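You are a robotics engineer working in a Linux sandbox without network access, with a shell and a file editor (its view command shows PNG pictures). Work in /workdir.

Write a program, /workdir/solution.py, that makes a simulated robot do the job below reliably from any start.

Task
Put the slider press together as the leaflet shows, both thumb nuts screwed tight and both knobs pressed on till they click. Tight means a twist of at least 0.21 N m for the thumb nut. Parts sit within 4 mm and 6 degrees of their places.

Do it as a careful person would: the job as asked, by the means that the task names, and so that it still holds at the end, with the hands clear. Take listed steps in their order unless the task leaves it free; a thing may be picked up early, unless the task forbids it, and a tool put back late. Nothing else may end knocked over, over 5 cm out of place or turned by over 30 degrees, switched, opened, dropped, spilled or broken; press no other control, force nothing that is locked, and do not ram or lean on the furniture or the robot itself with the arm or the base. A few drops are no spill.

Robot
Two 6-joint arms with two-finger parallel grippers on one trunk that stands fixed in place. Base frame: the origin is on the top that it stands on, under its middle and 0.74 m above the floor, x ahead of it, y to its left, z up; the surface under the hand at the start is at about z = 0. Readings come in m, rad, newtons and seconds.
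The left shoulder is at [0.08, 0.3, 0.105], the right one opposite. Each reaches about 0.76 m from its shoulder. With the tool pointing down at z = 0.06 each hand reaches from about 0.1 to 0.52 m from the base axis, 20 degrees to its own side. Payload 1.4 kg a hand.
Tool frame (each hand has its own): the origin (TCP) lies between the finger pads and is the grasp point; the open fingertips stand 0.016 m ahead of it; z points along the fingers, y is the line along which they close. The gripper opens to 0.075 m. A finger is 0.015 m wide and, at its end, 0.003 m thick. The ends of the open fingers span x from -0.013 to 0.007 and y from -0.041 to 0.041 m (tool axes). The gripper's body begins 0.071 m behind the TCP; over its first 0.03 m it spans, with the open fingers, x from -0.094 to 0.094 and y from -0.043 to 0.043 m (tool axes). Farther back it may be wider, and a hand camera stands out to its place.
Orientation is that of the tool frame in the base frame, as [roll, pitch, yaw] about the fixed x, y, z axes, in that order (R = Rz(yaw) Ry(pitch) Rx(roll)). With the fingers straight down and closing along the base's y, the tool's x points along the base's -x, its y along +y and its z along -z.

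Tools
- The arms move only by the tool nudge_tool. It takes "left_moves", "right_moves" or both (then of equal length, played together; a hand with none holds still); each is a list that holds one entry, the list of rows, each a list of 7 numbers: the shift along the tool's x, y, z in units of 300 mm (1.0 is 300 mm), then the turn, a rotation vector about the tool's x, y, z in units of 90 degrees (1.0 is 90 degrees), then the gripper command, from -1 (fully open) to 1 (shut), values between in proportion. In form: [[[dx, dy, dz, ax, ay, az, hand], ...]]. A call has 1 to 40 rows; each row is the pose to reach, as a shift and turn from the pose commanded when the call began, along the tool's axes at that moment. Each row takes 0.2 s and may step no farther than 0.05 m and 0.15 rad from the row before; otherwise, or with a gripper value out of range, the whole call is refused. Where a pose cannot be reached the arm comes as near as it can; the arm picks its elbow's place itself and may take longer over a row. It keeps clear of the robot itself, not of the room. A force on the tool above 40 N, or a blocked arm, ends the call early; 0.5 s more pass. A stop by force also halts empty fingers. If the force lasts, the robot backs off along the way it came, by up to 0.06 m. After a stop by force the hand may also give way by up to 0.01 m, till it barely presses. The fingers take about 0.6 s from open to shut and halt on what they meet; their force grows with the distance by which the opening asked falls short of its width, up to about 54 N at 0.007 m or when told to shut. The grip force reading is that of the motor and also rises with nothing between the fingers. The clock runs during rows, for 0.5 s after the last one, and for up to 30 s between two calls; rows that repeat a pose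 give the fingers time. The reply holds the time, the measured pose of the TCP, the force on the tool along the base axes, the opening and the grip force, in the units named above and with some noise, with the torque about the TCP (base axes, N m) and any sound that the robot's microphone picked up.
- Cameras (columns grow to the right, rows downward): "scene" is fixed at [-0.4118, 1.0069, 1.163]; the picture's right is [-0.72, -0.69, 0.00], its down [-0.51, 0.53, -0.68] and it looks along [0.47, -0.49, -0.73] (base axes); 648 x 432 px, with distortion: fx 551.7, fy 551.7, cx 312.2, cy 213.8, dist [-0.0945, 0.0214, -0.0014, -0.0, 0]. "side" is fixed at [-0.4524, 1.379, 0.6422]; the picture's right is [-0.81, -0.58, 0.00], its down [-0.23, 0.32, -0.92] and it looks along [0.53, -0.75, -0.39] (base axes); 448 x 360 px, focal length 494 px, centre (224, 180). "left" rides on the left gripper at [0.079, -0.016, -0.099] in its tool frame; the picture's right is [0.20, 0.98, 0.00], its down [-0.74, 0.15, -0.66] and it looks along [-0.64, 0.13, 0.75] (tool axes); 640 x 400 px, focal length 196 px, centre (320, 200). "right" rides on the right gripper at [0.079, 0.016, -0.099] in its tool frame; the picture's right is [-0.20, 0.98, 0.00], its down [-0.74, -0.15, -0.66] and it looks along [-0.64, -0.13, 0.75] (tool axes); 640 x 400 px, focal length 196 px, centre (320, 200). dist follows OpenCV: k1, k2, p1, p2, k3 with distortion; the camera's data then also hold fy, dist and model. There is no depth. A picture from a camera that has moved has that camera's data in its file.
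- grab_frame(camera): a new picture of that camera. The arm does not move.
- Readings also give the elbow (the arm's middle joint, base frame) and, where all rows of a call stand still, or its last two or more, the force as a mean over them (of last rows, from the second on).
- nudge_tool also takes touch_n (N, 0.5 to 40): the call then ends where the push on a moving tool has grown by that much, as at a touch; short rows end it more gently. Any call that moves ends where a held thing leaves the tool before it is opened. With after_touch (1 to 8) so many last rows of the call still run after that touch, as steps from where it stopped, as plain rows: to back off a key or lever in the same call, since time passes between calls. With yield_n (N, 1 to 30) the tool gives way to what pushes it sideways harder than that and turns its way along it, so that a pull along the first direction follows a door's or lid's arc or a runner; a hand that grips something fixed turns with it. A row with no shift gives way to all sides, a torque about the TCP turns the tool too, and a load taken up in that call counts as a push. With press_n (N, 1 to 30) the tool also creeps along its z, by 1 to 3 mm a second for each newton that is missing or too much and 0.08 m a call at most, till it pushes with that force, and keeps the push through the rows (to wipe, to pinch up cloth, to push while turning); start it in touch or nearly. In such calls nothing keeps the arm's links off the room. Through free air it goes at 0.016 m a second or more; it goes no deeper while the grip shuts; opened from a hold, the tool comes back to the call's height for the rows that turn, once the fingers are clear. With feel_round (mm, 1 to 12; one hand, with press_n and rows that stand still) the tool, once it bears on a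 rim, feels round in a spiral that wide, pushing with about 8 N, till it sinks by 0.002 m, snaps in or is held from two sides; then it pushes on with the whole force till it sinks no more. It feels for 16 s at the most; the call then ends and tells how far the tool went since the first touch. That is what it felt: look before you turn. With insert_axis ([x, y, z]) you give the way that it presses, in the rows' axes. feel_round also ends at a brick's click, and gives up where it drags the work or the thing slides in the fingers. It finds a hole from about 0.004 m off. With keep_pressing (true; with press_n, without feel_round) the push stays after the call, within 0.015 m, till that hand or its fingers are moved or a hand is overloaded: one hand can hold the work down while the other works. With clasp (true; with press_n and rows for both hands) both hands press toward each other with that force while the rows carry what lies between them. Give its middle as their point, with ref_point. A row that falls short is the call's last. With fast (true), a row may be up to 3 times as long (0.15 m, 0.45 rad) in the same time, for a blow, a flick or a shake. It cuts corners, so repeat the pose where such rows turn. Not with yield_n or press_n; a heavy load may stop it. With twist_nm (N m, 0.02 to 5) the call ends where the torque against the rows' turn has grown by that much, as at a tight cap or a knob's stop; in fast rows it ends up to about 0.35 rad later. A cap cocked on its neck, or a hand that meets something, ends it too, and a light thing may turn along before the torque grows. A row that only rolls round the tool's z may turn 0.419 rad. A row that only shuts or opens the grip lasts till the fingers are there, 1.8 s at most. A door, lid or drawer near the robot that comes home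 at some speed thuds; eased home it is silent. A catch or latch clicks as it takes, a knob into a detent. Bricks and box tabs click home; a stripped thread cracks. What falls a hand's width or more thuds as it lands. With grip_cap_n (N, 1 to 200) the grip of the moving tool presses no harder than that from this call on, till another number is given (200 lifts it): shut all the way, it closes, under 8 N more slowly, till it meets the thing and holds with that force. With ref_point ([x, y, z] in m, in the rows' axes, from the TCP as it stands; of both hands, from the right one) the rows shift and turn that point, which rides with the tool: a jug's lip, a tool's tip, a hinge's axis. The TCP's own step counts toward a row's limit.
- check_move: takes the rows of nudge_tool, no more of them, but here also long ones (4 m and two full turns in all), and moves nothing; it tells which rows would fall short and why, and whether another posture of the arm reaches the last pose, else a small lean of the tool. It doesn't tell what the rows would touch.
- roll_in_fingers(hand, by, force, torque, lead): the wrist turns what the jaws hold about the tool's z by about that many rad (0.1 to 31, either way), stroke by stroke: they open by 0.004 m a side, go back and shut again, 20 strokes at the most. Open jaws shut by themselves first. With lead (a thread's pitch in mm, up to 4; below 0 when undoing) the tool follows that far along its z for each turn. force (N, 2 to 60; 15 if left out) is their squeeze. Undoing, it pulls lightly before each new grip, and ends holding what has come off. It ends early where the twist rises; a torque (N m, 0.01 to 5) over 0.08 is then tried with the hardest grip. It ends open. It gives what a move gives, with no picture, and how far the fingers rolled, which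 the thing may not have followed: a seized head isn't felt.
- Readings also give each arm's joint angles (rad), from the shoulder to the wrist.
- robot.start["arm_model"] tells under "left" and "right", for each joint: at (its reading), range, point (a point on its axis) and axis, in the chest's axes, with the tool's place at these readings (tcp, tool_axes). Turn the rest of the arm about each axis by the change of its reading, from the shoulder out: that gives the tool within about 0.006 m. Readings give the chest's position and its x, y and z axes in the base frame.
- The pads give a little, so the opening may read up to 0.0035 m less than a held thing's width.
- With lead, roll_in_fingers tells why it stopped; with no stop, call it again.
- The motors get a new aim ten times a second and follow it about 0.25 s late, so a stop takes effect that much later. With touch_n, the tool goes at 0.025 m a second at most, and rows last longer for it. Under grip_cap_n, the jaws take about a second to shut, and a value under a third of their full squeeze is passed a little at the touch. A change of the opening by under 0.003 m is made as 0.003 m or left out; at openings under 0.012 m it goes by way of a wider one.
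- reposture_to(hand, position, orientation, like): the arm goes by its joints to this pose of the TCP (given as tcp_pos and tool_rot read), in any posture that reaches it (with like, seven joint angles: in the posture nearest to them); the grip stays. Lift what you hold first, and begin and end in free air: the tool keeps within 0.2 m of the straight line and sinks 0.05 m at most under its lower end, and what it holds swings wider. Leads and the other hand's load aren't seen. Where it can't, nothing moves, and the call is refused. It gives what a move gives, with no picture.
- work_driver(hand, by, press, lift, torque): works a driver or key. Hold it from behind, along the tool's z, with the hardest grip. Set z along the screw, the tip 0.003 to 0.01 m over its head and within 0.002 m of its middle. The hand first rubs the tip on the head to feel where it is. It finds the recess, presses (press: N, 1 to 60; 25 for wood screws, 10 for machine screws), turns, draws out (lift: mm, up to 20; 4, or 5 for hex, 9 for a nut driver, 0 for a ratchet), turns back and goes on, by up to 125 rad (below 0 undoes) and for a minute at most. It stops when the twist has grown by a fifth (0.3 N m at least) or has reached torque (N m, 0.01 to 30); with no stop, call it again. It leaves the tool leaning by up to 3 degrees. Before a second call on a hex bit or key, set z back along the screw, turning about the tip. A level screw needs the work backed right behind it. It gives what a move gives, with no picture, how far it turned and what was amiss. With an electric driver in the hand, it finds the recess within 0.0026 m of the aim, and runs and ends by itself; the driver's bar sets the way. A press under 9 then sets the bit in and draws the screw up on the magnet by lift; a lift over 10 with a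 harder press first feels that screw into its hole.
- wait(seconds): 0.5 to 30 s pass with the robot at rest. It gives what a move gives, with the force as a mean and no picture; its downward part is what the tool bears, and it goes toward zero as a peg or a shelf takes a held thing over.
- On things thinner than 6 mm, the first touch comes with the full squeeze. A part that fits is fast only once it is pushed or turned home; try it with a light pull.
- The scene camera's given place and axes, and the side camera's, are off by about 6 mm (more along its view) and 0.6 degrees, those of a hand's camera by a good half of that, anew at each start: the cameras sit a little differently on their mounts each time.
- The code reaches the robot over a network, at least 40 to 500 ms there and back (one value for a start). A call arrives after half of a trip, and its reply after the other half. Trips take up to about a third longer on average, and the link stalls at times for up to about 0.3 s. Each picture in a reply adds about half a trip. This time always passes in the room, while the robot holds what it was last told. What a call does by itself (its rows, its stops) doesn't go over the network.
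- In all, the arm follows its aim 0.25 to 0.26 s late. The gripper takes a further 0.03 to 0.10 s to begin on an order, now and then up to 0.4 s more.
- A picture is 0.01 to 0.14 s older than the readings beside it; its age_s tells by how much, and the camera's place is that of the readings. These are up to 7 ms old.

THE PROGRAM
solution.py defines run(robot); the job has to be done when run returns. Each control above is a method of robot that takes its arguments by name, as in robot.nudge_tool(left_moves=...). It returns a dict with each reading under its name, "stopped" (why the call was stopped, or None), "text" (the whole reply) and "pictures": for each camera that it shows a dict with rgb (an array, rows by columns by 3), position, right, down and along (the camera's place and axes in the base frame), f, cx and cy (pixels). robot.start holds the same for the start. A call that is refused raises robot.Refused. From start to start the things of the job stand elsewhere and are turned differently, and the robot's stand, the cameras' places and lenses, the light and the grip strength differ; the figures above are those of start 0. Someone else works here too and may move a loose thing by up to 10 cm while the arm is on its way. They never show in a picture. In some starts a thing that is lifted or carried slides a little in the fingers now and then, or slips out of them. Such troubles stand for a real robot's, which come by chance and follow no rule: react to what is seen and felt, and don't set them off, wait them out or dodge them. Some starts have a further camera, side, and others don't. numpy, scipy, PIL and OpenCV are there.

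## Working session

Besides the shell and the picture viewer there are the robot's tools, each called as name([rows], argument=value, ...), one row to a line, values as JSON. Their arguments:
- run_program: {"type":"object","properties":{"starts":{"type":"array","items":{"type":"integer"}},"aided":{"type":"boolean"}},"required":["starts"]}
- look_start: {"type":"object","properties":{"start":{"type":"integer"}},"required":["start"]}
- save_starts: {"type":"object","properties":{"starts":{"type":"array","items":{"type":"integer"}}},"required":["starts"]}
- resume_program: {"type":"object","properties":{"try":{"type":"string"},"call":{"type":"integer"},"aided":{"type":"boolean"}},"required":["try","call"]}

Start 0 reads:
time: 0.0
left_tcp_pos: [0.3977, 0.2959, 0.115]
left_tool_rot: [-3.134, -0.019, -3.141]
left_ft_force: [-0.9, -0.2, -0.2]
left_torque: [-0.03, 0.0, -0.01]
left_grip_width: 0.075
left_grip_force: 0.0
left_joint angles: [0.007, 0.449, 0.0, 1.318, 1.396, 1.564, 0.007]
left_elbow: [0.194, 0.2991, 0.343]
right_tcp_pos: [0.3987, -0.2968, 0.1216]
right_tool_rot: [3.136, -0.021, 3.138]
right_ft_force: [-0.1, 0.5, 0.0]
right_torque: [-0.02, -0.03, 0.01]
right_grip_width: 0.075
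right_grip_force: 0.0
right_joint angles: [0.005, 0.456, 0.0, 1.279, 1.426, 1.566, 0.009]
right_elbow: [0.1959, -0.299, 0.3418]
chest position: [-0.0001, 0.0001, 0.105]
chest axes: [[1.0, 0.0, 0.0], [0.0, 1.0, 0.0], [0.0, 0.0, 1.0]]
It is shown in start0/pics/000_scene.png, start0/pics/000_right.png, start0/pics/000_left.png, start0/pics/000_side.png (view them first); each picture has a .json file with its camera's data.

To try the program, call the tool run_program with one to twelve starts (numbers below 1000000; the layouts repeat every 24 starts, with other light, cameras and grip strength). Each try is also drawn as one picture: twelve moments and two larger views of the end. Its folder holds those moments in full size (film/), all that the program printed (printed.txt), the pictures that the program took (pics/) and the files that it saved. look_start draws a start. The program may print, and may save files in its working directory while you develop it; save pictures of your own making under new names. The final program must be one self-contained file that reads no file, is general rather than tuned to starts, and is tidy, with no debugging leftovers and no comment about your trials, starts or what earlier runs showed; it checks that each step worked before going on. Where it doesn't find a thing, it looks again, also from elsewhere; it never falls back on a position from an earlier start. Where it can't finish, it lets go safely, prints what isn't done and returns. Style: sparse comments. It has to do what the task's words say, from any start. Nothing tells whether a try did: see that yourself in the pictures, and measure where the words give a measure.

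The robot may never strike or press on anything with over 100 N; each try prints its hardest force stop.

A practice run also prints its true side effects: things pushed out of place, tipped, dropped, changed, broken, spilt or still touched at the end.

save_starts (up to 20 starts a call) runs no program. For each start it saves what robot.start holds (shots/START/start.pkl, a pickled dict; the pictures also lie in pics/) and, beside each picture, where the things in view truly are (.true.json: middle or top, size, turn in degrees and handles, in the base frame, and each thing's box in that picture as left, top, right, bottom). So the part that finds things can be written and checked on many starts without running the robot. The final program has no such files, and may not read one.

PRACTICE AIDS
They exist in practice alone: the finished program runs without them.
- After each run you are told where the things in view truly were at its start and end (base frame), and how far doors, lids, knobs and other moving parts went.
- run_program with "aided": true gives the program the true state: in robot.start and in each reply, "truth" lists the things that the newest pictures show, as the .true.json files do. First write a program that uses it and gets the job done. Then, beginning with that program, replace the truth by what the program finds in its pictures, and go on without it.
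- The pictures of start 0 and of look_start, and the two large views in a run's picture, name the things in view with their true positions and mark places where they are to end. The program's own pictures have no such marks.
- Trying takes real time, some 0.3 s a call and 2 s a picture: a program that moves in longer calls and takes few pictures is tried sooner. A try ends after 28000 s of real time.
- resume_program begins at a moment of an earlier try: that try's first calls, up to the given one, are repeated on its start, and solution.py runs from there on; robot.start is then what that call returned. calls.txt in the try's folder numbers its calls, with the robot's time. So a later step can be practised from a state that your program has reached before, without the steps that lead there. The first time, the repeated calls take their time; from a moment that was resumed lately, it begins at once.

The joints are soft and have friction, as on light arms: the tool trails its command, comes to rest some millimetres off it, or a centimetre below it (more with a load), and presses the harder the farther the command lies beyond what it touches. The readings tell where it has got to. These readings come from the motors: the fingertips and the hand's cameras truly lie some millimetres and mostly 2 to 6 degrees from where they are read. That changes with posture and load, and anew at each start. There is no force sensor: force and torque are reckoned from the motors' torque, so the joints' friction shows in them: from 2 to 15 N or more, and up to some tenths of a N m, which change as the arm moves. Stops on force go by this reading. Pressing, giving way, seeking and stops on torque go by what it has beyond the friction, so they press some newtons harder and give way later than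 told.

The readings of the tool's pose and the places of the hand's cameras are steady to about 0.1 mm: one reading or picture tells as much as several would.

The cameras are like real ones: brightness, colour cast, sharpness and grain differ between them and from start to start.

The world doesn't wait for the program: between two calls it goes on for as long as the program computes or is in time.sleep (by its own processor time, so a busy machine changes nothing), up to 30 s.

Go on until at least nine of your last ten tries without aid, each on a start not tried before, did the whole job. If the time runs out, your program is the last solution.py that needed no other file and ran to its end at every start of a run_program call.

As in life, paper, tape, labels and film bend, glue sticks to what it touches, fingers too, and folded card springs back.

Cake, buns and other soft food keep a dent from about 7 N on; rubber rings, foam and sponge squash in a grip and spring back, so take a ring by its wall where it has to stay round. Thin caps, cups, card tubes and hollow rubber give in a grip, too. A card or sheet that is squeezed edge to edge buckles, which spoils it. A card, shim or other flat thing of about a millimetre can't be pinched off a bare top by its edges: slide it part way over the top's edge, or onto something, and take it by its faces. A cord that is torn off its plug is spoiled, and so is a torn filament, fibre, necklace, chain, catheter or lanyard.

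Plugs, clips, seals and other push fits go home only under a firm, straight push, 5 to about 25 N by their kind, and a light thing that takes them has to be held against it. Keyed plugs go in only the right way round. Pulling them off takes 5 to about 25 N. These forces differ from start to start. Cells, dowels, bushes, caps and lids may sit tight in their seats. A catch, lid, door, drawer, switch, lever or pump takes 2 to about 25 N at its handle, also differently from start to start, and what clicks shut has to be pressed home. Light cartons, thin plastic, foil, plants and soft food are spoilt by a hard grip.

```bash
cd /workdir; ls -laR . | head -50; cat start0/pics/*.json; nproc; python3 -c "import cv2, scipy, numpy; print(cv2.__version__, scipy.__version__, numpy.__version__)"
```

```text
.:
total 16
drwxr-xr-x  4 agent agent 4096 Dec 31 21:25 .
drwxr-xr-x 22 root  root  4096 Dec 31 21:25 ..
drwxr-xr-x  2 agent agent 4096 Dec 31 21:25 pics
drwxr-xr-x  3 agent agent 4096 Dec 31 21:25 start0

./pics:
total 8
drwxr-xr-x 2 agent agent 4096 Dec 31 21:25 .
drwxr-xr-x 4 agent agent 4096 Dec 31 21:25 ..

./start0:
total 12
drwxr-xr-x 3 agent agent 4096 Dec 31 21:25 .
drwxr-xr-x 4 agent agent 4096 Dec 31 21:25 ..
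drwxr-xr-x 2 agent agent 4096 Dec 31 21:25 pics

./start0/pics:
total 1344
drwxr-xr-x 2 agent agent   4096 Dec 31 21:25 .
drwxr-xr-x 3 agent agent   4096 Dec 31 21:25 ..
-rw-r--r-- 1 agent agent    197 Jan  1  1970 000_left.json
-rw-r--r-- 1 agent agent 404574 Jan  1  1970 000_left.png
-rw-r--r-- 1 agent agent    201 Jan  1  1970 000_right.json
-rw-r--r-- 1 agent agent 292525 Jan  1  1970 000_right.png
-rw-r--r-- 1 agent agent    276 Jan  1  1970 000_scene.json
-rw-r--r-- 1 agent agent 363931 Jan  1  1970 000_scene.png
-rw-r--r-- 1 agent agent    199 Jan  1  1970 000_side.json
-rw-r--r-- 1 agent agent 286677 Jan  1  1970 000_side.png
{"position": [0.3201, 0.281, 0.2163], "right": [-0.203, 0.9791, -0.0041], "down": [0.7508, 0.1585, 0.6412], "along": [0.6285, 0.1271, -0.7674], "f": 196.4, "cx": 320.0, "cy": 200.0, "age_s": 0.016}{"position": [0.3215, -0.2804, 0.2224], "right": [0.2066, 0.9785, -0.0001], "down": [0.7514, -0.1585, 0.6406], "along": [0.6268, -0.1324, -0.7679], "f": 196.4, "cx": 320.0, "cy": 200.0, "age_s": 0.048}{"position": [-0.4118, 1.0069, 1.163], "right": [-0.7237, -0.6902, 0.0], "down": [-0.5067, 0.5313, -0.6789], "along": [0.4686, -0.4913, -0.7342], "f": 551.7, "cx": 312.2, "cy": 213.8, "fy": 551.7, "dist": [-0.0945, 0.0214, -0.0014, -0.0, 0], "model": "radial", "age_s": 0.014}{"position": [-0.4524, 1.379, 0.6422], "right": [-0.8148, -0.5798, 0.0], "down": [-0.2271, 0.3191, -0.9201], "along": [0.5335, -0.7497, -0.3917], "f": 494.5, "cx": 224.0, "cy": 180.0, "age_s": 0.031}2
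4.12.0 1.16.1 2.3.5
```

View /workdir/start0/pics/000_scene.png

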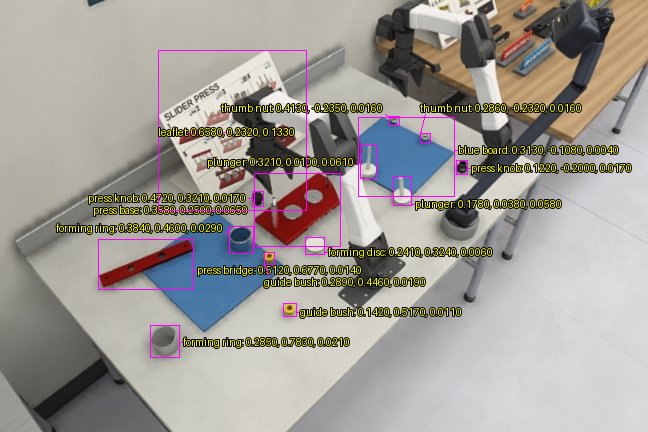

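View /workdir/start0/pics/000_right.png

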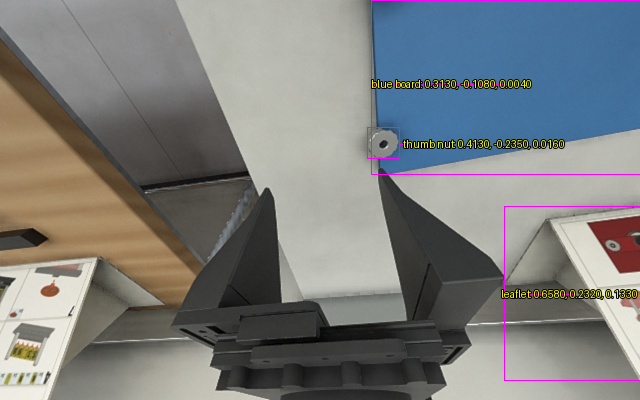

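View /workdir/start0/pics/000_left.png

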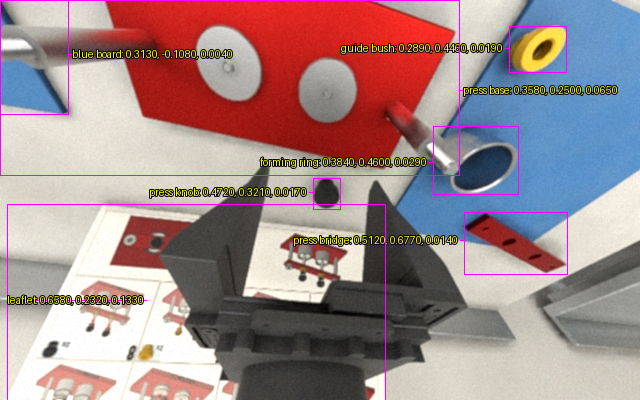

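View /workdir/start0/pics/000_side.png

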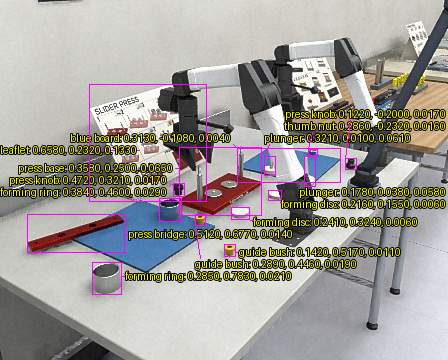

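save_starts(starts=[0,1,2,3,4,5,6,7,8,9,10,11,12,13,14,15,16,17,18,19])

```text
shots/0: start.pkl, pics/000_scene.true.json, pics/000_right.true.json, pics/000_left.true.json, pics/000_side.true.json
shots/1: start.pkl, pics/000_scene.true.json, pics/000_right.true.json, pics/000_left.true.json, pics/000_side.true.json
shots/2: start.pkl, pics/000_scene.true.json, pics/000_right.true.json, pics/000_left.true.json, pics/000_side.true.json
shots/3: start.pkl, pics/000_scene.true.json, pics/000_right.true.json, pics/000_left.true.json, pics/000_side.true.json
shots/4: start.pkl, pics/000_scene.true.json, pics/000_right.true.json, pics/000_left.true.json, pics/000_side.true.json
shots/5: start.pkl, pics/000_scene.true.json, pics/000_right.true.json, pics/000_left.true.json, pics/000_side.true.json
shots/6: start.pkl, pics/000_scene.true.json, pics/000_right.true.json, pics/000_left.true.json, pics/000_side.true.json
shots/7: start.pkl, pics/000_scene.true.json, pics/000_right.true.json, pics/000_left.true.json, pics/000_side.true.json
shots/8: start.pkl, pics/000_scene.true.json, pics/000_right.true.json, pics/000_left.true.json, pics/000_side.true.json
shots/9: start.pkl, pics/000_scene.true.json, pics/000_right.true.json, pics/000_left.true.json, pics/000_side.true.json
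shots/10: start.pkl, pics/000_scene.true.json, pics/000_right.true.json, pics/000_left.true.json, pics/000_side.true.json
shots/11: start.pkl, pics/000_scene.true.json, pics/000_right.true.json, pics/000_left.true.json, pics/000_side.true.json
shots/12: start.pkl, pics/000_scene.true.json, pics/000_right.true.json, pics/000_left.true.json, pics/000_side.true.json
shots/13: start.pkl, pics/000_scene.true.json, pics/000_right.true.json, pics/000_left.true.json, pics/000_side.true.json
shots/14: start.pkl, pics/000_scene.true.json, pics/000_right.true.json, pics/000_left.true.json, pics/000_side.true.json
shots/15: start.pkl, pics/000_scene.true.json, pics/000_right.true.json, pics/000_left.true.json, pics/000_side.true.json
shots/16: start.pkl, pics/000_scene.true.json, pics/000_right.true.json, pics/000_left.true.json, pics/000_side.true.json
shots/17: start.pkl, pics/000_scene.true.json, pics/000_right.true.json, pics/000_left.true.json, pics/000_side.true.json
shots/18: start.pkl, pics/000_scene.true.json, pics/000_right.true.json, pics/000_left.true.json, pics/000_side.true.json
shots/19: start.pkl, pics/000_scene.true.json, pics/000_right.true.json, pics/000_left.true.json, pics/000_side.true.json
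```

save_starts(starts=[20,21,22,23,24,25,26,27,28,29,30,31,32,33,34,35,36,37,38,39])

```text
shots/20: start.pkl, pics/000_scene.true.json, pics/000_right.true.json, pics/000_left.true.json, pics/000_side.true.json
shots/21: start.pkl, pics/000_scene.true.json, pics/000_right.true.json, pics/000_left.true.json, pics/000_side.true.json
shots/22: start.pkl, pics/000_scene.true.json, pics/000_right.true.json, pics/000_left.true.json, pics/000_side.true.json
shots/23: start.pkl, pics/000_scene.true.json, pics/000_right.true.json, pics/000_left.true.json, pics/000_side.true.json
shots/24: start.pkl, pics/000_scene.true.json, pics/000_right.true.json, pics/000_left.true.json, pics/000_side.true.json
shots/25: start.pkl, pics/000_scene.true.json, pics/000_right.true.json, pics/000_left.true.json, pics/000_side.true.json
shots/26: start.pkl, pics/000_scene.true.json, pics/000_right.true.json, pics/000_left.true.json, pics/000_side.true.json
shots/27: start.pkl, pics/000_scene.true.json, pics/000_right.true.json, pics/000_left.true.json, pics/000_side.true.json
shots/28: start.pkl, pics/000_scene.true.json, pics/000_right.true.json, pics/000_left.true.json, pics/000_side.true.json
shots/29: start.pkl, pics/000_scene.true.json, pics/000_right.true.json, pics/000_left.true.json, pics/000_side.true.json
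shots/30: start.pkl, pics/000_scene.true.json, pics/000_right.true.json, pics/000_left.true.json, pics/000_side.true.json
shots/31: start.pkl, pics/000_scene.true.json, pics/000_right.true.json, pics/000_left.true.json, pics/000_side.true.json
shots/32: start.pkl, pics/000_scene.true.json, pics/000_right.true.json, pics/000_left.true.json, pics/000_side.true.json
shots/33: start.pkl, pics/000_scene.true.json, pics/000_right.true.json, pics/000_left.true.json, pics/000_side.true.json
shots/34: start.pkl, pics/000_scene.true.json, pics/000_right.true.json, pics/000_left.true.json, pics/000_side.true.json
shots/35: start.pkl, pics/000_scene.true.json, pics/000_right.true.json, pics/000_left.true.json, pics/000_side.true.json
shots/36: start.pkl, pics/000_scene.true.json, pics/000_right.true.json, pics/000_left.true.json, pics/000_side.true.json
shots/37: start.pkl, pics/000_scene.true.json, pics/000_right.true.json, pics/000_left.true.json, pics/000_side.true.json
shots/38: start.pkl, pics/000_scene.true.json, pics/000_right.true.json, pics/000_left.true.json, pics/000_side.true.json
shots/39: start.pkl, pics/000_scene.true.json, pics/000_right.true.json, pics/000_left.true.json, pics/000_side.true.json
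```

```bash
cd /workdir; ls shots/0 shots/0/pics; cat shots/0/pics/000_scene.true.json; echo; python3 -c "
import pickle
s=pickle.load(open('shots/0/start.pkl','rb'))
for k,v in s.items():
    if k=='pictures':
        for c,p in v.items(): print(c,{a:(b if a!='rgb' else b.shape) for a,b in p.items()})
    else: print(k,repr(v))
"
```

```text
shots/0:
pics
start.pkl

shots/0/pics:
000_left.json
000_left.png
000_left.true.json
000_right.json
000_right.png
000_right.true.json
000_scene.json
000_scene.png
000_scene.true.json
000_side.json
000_side.png
000_side.true.json
{"time_s": 0.0, "things": [{"name": "press bridge", "centre": [0.512, 0.677, 0.014], "size": [0.248, 0.036, 0.012], "yaw": 73.0, "tilt": 0, "foot_top_z": [0.008, 0.02], "box": [98, 239, 193, 289]}, {"name": "forming disc", "centre": [0.241, 0.324, 0.006], "size": [0.051, 0.051, 0.012], "yaw": -114.0, "tilt": 0, "foot_top_z": [0.0, 0.012], "box": [305, 237, 324, 254]}, {"name": "forming ring", "centre": [0.384, 0.46, 0.029], "size": [0.06, 0.06, 0.042], "yaw": -108.0, "tilt": 0, "foot_top_z": [0.008, 0.05], "box": [229, 226, 253, 253]}, {"name": "plunger", "centre": [0.178, 0.038, 0.058], "size": [0.051, 0.051, 0.106], "yaw": 89.0, "tilt": 16, "foot_top_z": [-0.001, 0.116], "box": [393, 176, 411, 205]}, {"name": "guide bush", "centre": [0.142, 0.517, 0.011], "size": [0.028, 0.028, 0.022], "yaw": 95.0, "tilt": 0, "foot_top_z": [0.0, 0.022], "box": [283, 303, 296, 316]}, {"name": "forming disc", "centre": [0.216, 0.155, 0.006], "size": [0.051, 0.051, 0.012], "yaw": -54.0, "tilt": 0, "foot_top_z": [0.0, 0.012]}, {"name": "forming ring", "centre": [0.285, 0.783, 0.021], "size": [0.06, 0.06, 0.042], "yaw": -30.0, "tilt": 0, "foot_top_z": [0.0, 0.042], "box": [150, 325, 179, 357]}, {"name": "plunger", "centre": [0.321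, 0.01, 0.061], "size": [0.051, 0.051, 0.106], "yaw": 113.0, "tilt": 0, "foot_top_z": [0.008, 0.114], "box": [360, 145, 376, 178]}, {"name": "guide bush", "centre": [0.289, 0.446, 0.019], "size": [0.028, 0.028, 0.022], "yaw": 27.0, "tilt": 0, "foot_top_z": [0.008, 0.03], "box": [264, 252, 274, 264]}, {"name": "thumb nut", "centre": [0.286, -0.232, 0.016], "size": [0.03, 0.03, 0.015], "yaw": 91.0, "tilt": 0, "foot_top_z": [0.008, 0.023], "box": [420, 133, 430, 142]}, {"name": "press knob", "centre": [0.472, 0.321, 0.017], "size": [0.034, 0.034, 0.034], "yaw": 44.0, "tilt": 0, "foot_top_z": [0.0, 0.034], "box": [252, 191, 263, 206]}, {"name": "thumb nut", "centre": [0.413, -0.235, 0.016], "size": [0.03, 0.03, 0.015], "yaw": 124.0, "tilt": 0, "foot_top_z": [0.008, 0.023], "box": [389, 116, 399, 125]}, {"name": "press knob", "centre": [0.122, -0.2, 0.017], "size": [0.034, 0.034, 0.034], "yaw": 108.0, "tilt": 180, "foot_top_z": [0.0, 0.034], "box": [456, 160, 467, 174]}, {"name": "press base", "centre": [0.358, 0.25, 0.065], "size": [0.26, 0.13, 0.129], "yaw": -90.0, "tilt": 0, "foot_top_z": [0.0, 0.129], "box": [254, 173, 340, 246]}, {"name": "blue board", "centre": [0.313, -0.108, 0.004], "size": [0.27, 0.28, 0.008], "yaw": -86.0, "tilt": 0, "foot_top_z": [0.0, 0.008], "box": [358, 117, 454, 196]}, {"name": "leaflet", "centre": [0.658, 0.232, 0.133], "size": [0.42, 0.193, 0.265], "yaw": -86.0, "tilt": 0, "foot_top_z": [0.0, 0.265], "box": [158, 50, 306, 210]}]}
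stopped None
text 'time: 0.0\nleft_tcp_pos: [0.3977, 0.2959, 0.115]\nleft_tool_rot: [-3.134, -0.019, -3.141]\nleft_ft_force: [-0.9, -0.2, -0.2]\nleft_torque: [-0.03, 0.0, -0.01]\nleft_grip_width: 0.075\nleft_grip_force: 0.0\nleft_joint angles: [0.007, 0.449, 0.0, 1.318, 1.396, 1.564, 0.007]\nleft_elbow: [0.194, 0.2991, 0.343]\nright_tcp_pos: [0.3987, -0.2968, 0.1216]\nright_tool_rot: [3.136, -0.021, 3.138]\nright_ft_force: [-0.1, 0.5, 0.0]\nright_torque: [-0.02, -0.03, 0.01]\nright_grip_width: 0.075\nright_grip_force: 0.0\nright_joint angles: [0.005, 0.456, 0.0, 1.279, 1.426, 1.566, 0.009]\nright_elbow: [0.1959, -0.299, 0.3418]\nchest position: [-0.0001, 0.0001, 0.105]\nchest axes: [[1.0, 0.0, 0.0], [0.0, 1.0, 0.0], [0.0, 0.0, 1.0]]'
time 0.0
left_tcp_pos [0.3977, 0.2959, 0.115]
left_tool_rot [-3.134, -0.019, -3.141]
left_ft_force [-0.9, -0.2, -0.2]
left_torque [-0.03, 0.0, -0.01]
left_grip_width 0.075
left_grip_force 0.0
left_joint angles [0.007, 0.449, 0.0, 1.318, 1.396, 1.564, 0.007]
left_elbow [0.194, 0.2991, 0.343]
right_tcp_pos [0.3987, -0.2968, 0.1216]
right_tool_rot [3.136, -0.021, 3.138]
right_ft_force [-0.1, 0.5, 0.0]
right_torque [-0.02, -0.03, 0.01]
right_grip_width 0.075
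right_grip_force 0.0
right_joint angles [0.005, 0.456, 0.0, 1.279, 1.426, 1.566, 0.009]
right_elbow [0.1959, -0.299, 0.3418]
chest position [-0.0001, 0.0001, 0.105]
chest axes [[1.0, 0.0, 0.0], [0.0, 1.0, 0.0], [0.0, 0.0, 1.0]]
scene {'position': array([-0.4118,  1.0069,  1.163 ]), 'right': array([-0.7237, -0.6902,  0.    ]), 'down': array([-0.5067,  0.5313, -0.6789]), 'along': array([ 0.4686, -0.4913, -0.7342]), 'f': 551.7, 'cx': 312.2, 'cy': 213.8, 'fy': 551.7, 'dist': array([-0.0945,  0.0214, -0.0014, -0.    ,  0.    ]), 'model': 'radial', 'age_s': 0.014, 'rgb': (432, 648, 3)}
right {'position': array([ 0.3215, -0.2804,  0.2224]), 'right': array([ 2.066e-01,  9.785e-01, -1.000e-04]), 'down': array([ 0.7514, -0.1585,  0.6406]), 'along': array([ 0.6268, -0.1324, -0.7679]), 'f': 196.4, 'cx': 320.0, 'cy': 200.0, 'age_s': 0.048, 'rgb': (400, 640, 3)}
left {'position': array([0.3201, 0.281 , 0.2163]), 'right': array([-0.203 ,  0.9791, -0.0041]), 'down': array([0.7508, 0.1585, 0.6412]), 'along': array([ 0.6285,  0.1271, -0.7674]), 'f': 196.4, 'cx': 320.0, 'cy': 200.0, 'age_s': 0.016, 'rgb': (400, 640, 3)}
side {'position': array([-0.4524,  1.379 ,  0.6422]), 'right': array([-0.8148, -0.5798,  0.    ]), 'down': array([-0.2271,  0.3191, -0.9201]), 'along': array([ 0.5335, -0.7497, -0.3917]), 'f': 494.5, 'cx': 224.0, 'cy': 180.0, 'age_s': 0.031, 'rgb': (360, 448, 3)}
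arm_model {'left': {'at': [0.00681, 0.44803, 0.0, 1.31703, 1.39591, 1.56347, 0.0075], 'range': [[-2.58309, 3.01942], [-1.53589, 2.05949], [0.0, 0.0], [0.03491, 3.05433], [-1.53589, 1.53589], [0.03491, 3.10669], [-2.05949, 2.05949]], 'point': [[0.06, 0.3, -0.0409], [0.08, 0.2998, 0.0], [0.08, 0.2998, 0.0], [0.1944, 0.2991, 0.238], [0.4463, 0.2973, 0.2496], [0.4844, 0.2971, 0.1748], [0.4442, 0.2971, 0.1403]], 'axis': [[0.0, 0.0, -1.0], [0.0069, 1.0, 0.0], [0.0, 0.0, 0.0], [0.0069, 1.0, 0.0], [0.0069, 1.0, 0.0], [0.9998, -0.0069, -0.0193], [0.0194, 0.0072, 0.9998]], 'slides': [False, False, False, False, False, False, False], 'tcp': [0.3977, 0.2961, 0.0102], 'tool_axes': [[-0.9998, -0.0007, 0.0194], [-0.0008, 1.0, -0.0072], [-0.0194, -0.0072, -0.9998]]}, 'right': {'at': [0.00593, 0.4564, 0.0, 1.27968, 1.42628, 1.56521, 0.0089], 'range': [[-2.58309, 3.01942], [-1.53589, 2.05949], [0.0, 0.0], [0.03491, 3.05433], [-1.53589, 1.53589], [0.03491, 3.10669], [-2.05949, 2.05949]], 'point': [[0.06, -0.3, -0.0409], [0.08, -0.2999, 0.0], [0.08, -0.2999, 0.0], [0.1963, -0.2992, 0.237], [0.4479, -0.2977, 0.2559], [0.4858, -0.2975, 0.1811], [0.4456, -0.2975, 0.1466]], 'axis': [[0.0, 0.0, 1.0], [-0.006, 1.0, 0.0], [0.0, 0.0, 0.0], [-0.006, 1.0, 0.0], [-0.006, 1.0, 0.0], [-0.9998, -0.006, 0.0206], [-0.0207, 0.0055, -0.9998]], 'slides': [False, False, False, False, False, False, False], 'tcp': [0.3989, -0.2967, 0.0166], 'tool_axes': [[-0.9998, 0.003, 0.0207], [0.0031, 1.0, 0.0054], [-0.0207, 0.0055, -0.9998]]}}
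```

```bash
cd /workdir; mkdir -p tmp; python3 -c "
from PIL import Image
import pickle,numpy as np
for a in range(0,24,6):
    M=Image.new('RGB',(648*3,432*2))
    for i in range(6):
        M.paste(Image.open(f'shots/{a+i}/pics/000_scene.png'),((i%3)*648,(i//3)*432))
    M.save(f'tmp/m{a}.png')
for i in range(40):
    s=pickle.load(open(f'shots/{i}/start.pkl','rb'))
    print(i,list(s['pictures']),s['pictures']['scene']['position'],s['pictures']['scene']['f'],s['pictures']['scene']['rgb'].shape,s['pictures']['left']['f'],s['pictures']['left']['rgb'].shape, s['left_tcp_pos'],s['right_tcp_pos'],s['chest position'])
"
```

```text
0 ['scene', 'right', 'left', 'side'] [-0.4118  1.0069  1.163 ] 551.7 (432, 648, 3) 196.4 (400, 640, 3) [0.3977, 0.2959, 0.115] [0.3987, -0.2968, 0.1216] [-0.0001, 0.0001, 0.105]
1 ['scene', 'right', 'left', 'side'] [-0.2734  0.722   0.8847] 501.6 (432, 648, 3) 196.4 (400, 640, 3) [0.3984, 0.2964, 0.1242] [0.395, -0.297, 0.1241] [0.0, -0.0, 0.1049]
2 ['scene', 'right', 'left', 'side'] [-0.1836 -0.5022  0.7933] 551.7 (432, 648, 3) 196.4 (400, 640, 3) [0.1881, 0.6256, 0.1161] [0.3988, -0.2968, 0.1187] [0.0, -0.0002, 0.1049]
3 ['scene', 'right', 'left', 'side'] [-0.1767 -0.4578  0.9432] 481.4 (432, 648, 3) 196.4 (400, 640, 3) [0.3985, 0.2967, 0.1125] [0.3986, -0.2967, 0.1191] [-0.0001, 0.0001, 0.1051]
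4 ['scene', 'right', 'left', 'side'] [-0.1552 -0.3381  0.8869] 421.9 (432, 648, 3) 196.4 (400, 640, 3) [0.1891, 0.6291, 0.1112] [0.3988, -0.2965, 0.1191] [-0.0001, -0.0, 0.105]
5 ['scene', 'right', 'left', 'side'] [-0.1583 -0.6466  1.1664] 519.0 (432, 648, 3) 196.4 (400, 640, 3) [0.2577, 0.4792, 0.1116] [0.3996, -0.2968, 0.1191] [0.0001, 0.0, 0.1048]
6 ['scene', 'right', 'left', 'side'] [-0.4002 -0.6492  1.5902] 551.7 (432, 648, 3) 196.4 (400, 640, 3) [0.3965, 0.2959, 0.1124] [0.3982, -0.2963, 0.1188] [-0.0, -0.0001, 0.1051]
7 ['scene', 'right', 'left', 'side'] [ 0.5774 -0.2542  1.1344] 375.5 (432, 648, 3) 196.4 (400, 640, 3) [0.3979, 0.2958, 0.1144] [0.3979, -0.2966, 0.1213] [0.0002, 0.0002, 0.105]
8 ['scene', 'right', 'left', 'side'] [-0.1148  0.2206  1.4363] 551.7 (432, 648, 3) 196.4 (400, 640, 3) [0.3985, 0.296, 0.1126] [0.3983, -0.2962, 0.1199] [0.0001, 0.0, 0.105]
9 ['scene', 'right', 'left', 'side'] [-0.0269 -0.5005  0.8404] 469.3 (432, 648, 3) 196.4 (400, 640, 3) [0.1878, 0.6299, 0.1107] [0.3992, -0.2962, 0.1184] [0.0, -0.0, 0.1051]
10 ['scene', 'right', 'left', 'side'] [-0.1673 -0.2568  0.9756] 413.9 (432, 648, 3) 196.4 (400, 640, 3) [0.1881, 0.6277, 0.1063] [0.3991, -0.2968, 0.124] [0.0, 0.0001, 0.1051]
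11 ['scene', 'right', 'left', 'side'] [-0.2035 -0.6794  0.7489] 485.7 (432, 648, 3) 196.4 (400, 640, 3) [0.3972, 0.2961, 0.1124] [0.3981, -0.2961, 0.1193] [0.0001, 0.0, 0.1049]
12 ['scene', 'right', 'left', 'side'] [-0.4301 -0.7229  0.983 ] 551.7 (432, 648, 3) 196.4 (400, 640, 3) [0.3955, 0.2963, 0.1125] [0.3987, -0.2971, 0.1191] [0.0001, 0.0001, 0.1049]
13 ['scene', 'right', 'left', 'side'] [-0.7168  1.2143  1.3523] 551.7 (432, 648, 3) 196.4 (400, 640, 3) [0.3939, 0.2963, 0.1129] [0.3983, -0.2966, 0.1188] [0.0, -0.0001, 0.1049]
14 ['scene', 'right', 'left', 'side'] [0.6394 0.6053 0.798 ] 368.1 (432, 648, 3) 196.4 (400, 640, 3) [0.3964, 0.2964, 0.112] [0.3998, -0.2962, 0.1184] [-0.0001, 0.0001, 0.1049]
15 ['scene', 'right', 'left', 'side'] [-0.3982  1.0658  0.9151] 551.7 (432, 648, 3) 196.4 (400, 640, 3) [0.3981, 0.2979, 0.1115] [0.3993, -0.2962, 0.119] [-0.0001, -0.0001, 0.105]
16 ['scene', 'right', 'left', 'side'] [-0.0164  0.5201  0.9771] 451.6 (432, 648, 3) 196.4 (400, 640, 3) [0.398, 0.2963, 0.1122] [0.3986, -0.2967, 0.1191] [0.0001, -0.0002, 0.105]
17 ['scene', 'right', 'left', 'side'] [-0.2246  0.8499  1.1928] 550.8 (432, 648, 3) 196.4 (400, 640, 3) [0.3985, 0.2967, 0.1123] [0.3999, -0.2963, 0.1192] [0.0, -0.0002, 0.105]
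18 ['scene', 'right', 'left', 'side'] [-0.2677  0.9874  1.2305] 524.6 (432, 648, 3) 196.4 (400, 640, 3) [0.3973, 0.2962, 0.1125] [0.3981, -0.2961, 0.1196] [-0.0, -0.0, 0.1049]
19 ['scene', 'right', 'left', 'side'] [0.5195 0.69   0.9409] 385.8 (432, 648, 3) 196.4 (400, 640, 3) [0.23, 0.5022, 0.1119] [0.3981, -0.297, 0.1199] [0.0001, -0.0, 0.1051]
20 ['scene', 'right', 'left', 'side'] [0.6007 0.883  0.7279] 393.4 (432, 648, 3) 196.4 (400, 640, 3) [0.399, 0.2963, 0.1123] [0.3987, -0.2966, 0.1191] [0.0, -0.0, 0.1051]
21 ['scene', 'right', 'left', 'side'] [0.6162 1.3586 0.8416] 549.3 (432, 648, 3) 196.4 (400, 640, 3) [0.3995, 0.2981, 0.1109] [0.3985, -0.2968, 0.1189] [0.0, 0.0, 0.1051]
22 ['scene', 'right', 'left', 'side'] [-0.3357 -0.7892  0.8766] 551.7 (432, 648, 3) 196.4 (400, 640, 3) [0.1886, 0.6274, 0.0962] [0.3984, -0.2971, 0.1193] [-0.0, -0.0, 0.105]
23 ['scene', 'right', 'left', 'side'] [0.3114 1.4153 0.931 ] 532.3 (432, 648, 3) 196.4 (400, 640, 3) [0.3972, 0.2965, 0.1115] [0.3988, -0.2965, 0.1178] [-0.0001, 0.0, 0.105]
24 ['scene', 'right', 'left', 'side'] [-0.5301  0.9497  1.1166] 551.7 (432, 648, 3) 196.4 (400, 640, 3) [0.3977, 0.296, 0.1152] [0.3988, -0.2967, 0.1215] [0.0, -0.0, 0.105]
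25 ['scene', 'right', 'left', 'side'] [-0.2909 -0.3624  0.883 ] 484.7 (432, 648, 3) 196.4 (400, 640, 3) [0.3988, 0.2962, 0.1237] [0.395, -0.2971, 0.1243] [0.0001, 0.0001, 0.1051]
26 ['scene', 'right', 'left', 'side'] [ 0.019  -0.3282  1.0331] 481.7 (432, 648, 3) 196.4 (400, 640, 3) [0.1888, 0.6272, 0.1182] [0.3986, -0.2968, 0.1188] [-0.0001, 0.0, 0.1051]
27 ['scene', 'right', 'left', 'side'] [-0.1608 -0.457   0.9533] 481.7 (432, 648, 3) 196.4 (400, 640, 3) [0.3986, 0.2965, 0.1125] [0.3986, -0.2968, 0.1188] [-0.0, 0.0, 0.105]
28 ['scene', 'right', 'left', 'side'] [-0.2607 -0.3721  0.7715] 487.0 (432, 648, 3) 196.4 (400, 640, 3) [0.1891, 0.6291, 0.1113] [0.3987, -0.2967, 0.1189] [-0.0, -0.0, 0.1051]
29 ['scene', 'right', 'left', 'side'] [0.652  0.7505 0.7271] 438.1 (432, 648, 3) 196.4 (400, 640, 3) [0.2578, 0.4789, 0.1116] [0.3995, -0.2967, 0.1191] [-0.0001, -0.0, 0.105]
30 ['scene', 'right', 'left', 'side'] [-0.8178  1.3384  1.1455] 551.7 (432, 648, 3) 196.4 (400, 640, 3) [0.397, 0.2959, 0.1128] [0.3981, -0.2963, 0.1187] [0.0001, 0.0001, 0.1049]
31 ['scene', 'right', 'left', 'side'] [0.0759 0.5829 0.8465] 385.9 (432, 648, 3) 196.4 (400, 640, 3) [0.3981, 0.2956, 0.1146] [0.3982, -0.2966, 0.1214] [0.0, -0.0, 0.1048]
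32 ['scene', 'right', 'left', 'side'] [0.1396 1.0473 0.6602] 390.0 (432, 648, 3) 196.4 (400, 640, 3) [0.3987, 0.2983, 0.1124] [0.3979, -0.2963, 0.1198] [0.0, -0.0001, 0.1049]
33 ['scene', 'right', 'left', 'side'] [ 0.4571 -0.5066  0.8456] 551.7 (432, 648, 3) 196.4 (400, 640, 3) [0.1886, 0.6239, 0.1126] [0.3994, -0.2966, 0.1185] [0.0001, 0.0, 0.1049]
34 ['scene', 'right', 'left', 'side'] [-0.1625 -0.2478  0.9836] 416.3 (432, 648, 3) 196.4 (400, 640, 3) [0.1878, 0.6276, 0.1061] [0.3996, -0.2968, 0.124] [0.0001, -0.0001, 0.1051]
35 ['scene', 'right', 'left', 'side'] [-0.4396 -1.2706  1.1711] 551.7 (432, 648, 3) 196.4 (400, 640, 3) [0.3973, 0.2961, 0.1125] [0.3986, -0.2961, 0.1195] [-0.0, 0.0002, 0.105]
36 ['scene', 'right', 'left', 'side'] [-0.3781 -0.9626  1.4147] 551.7 (432, 648, 3) 196.4 (400, 640, 3) [0.3957, 0.2963, 0.1125] [0.3987, -0.2971, 0.1189] [-0.0001, 0.0001, 0.1049]
37 ['scene', 'right', 'left', 'side'] [-0.5527 -0.6037  0.9016] 551.7 (432, 648, 3) 196.4 (400, 640, 3) [0.3938, 0.2962, 0.1125] [0.3985, -0.2968, 0.1191] [-0.0002, 0.0001, 0.1051]
38 ['scene', 'right', 'left', 'side'] [-0.1068 -0.9455  0.678 ] 454.7 (432, 648, 3) 196.4 (400, 640, 3) [0.3969, 0.2965, 0.1118] [0.3995, -0.2962, 0.1187] [0.0, -0.0001, 0.105]
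39 ['scene', 'right', 'left', 'side'] [-0.3736 -0.6846  0.9528] 551.7 (432, 648, 3) 196.4 (400, 640, 3) [0.397, 0.296, 0.112] [0.3991, -0.2962, 0.1188] [0.0001, -0.0, 0.1049]
```

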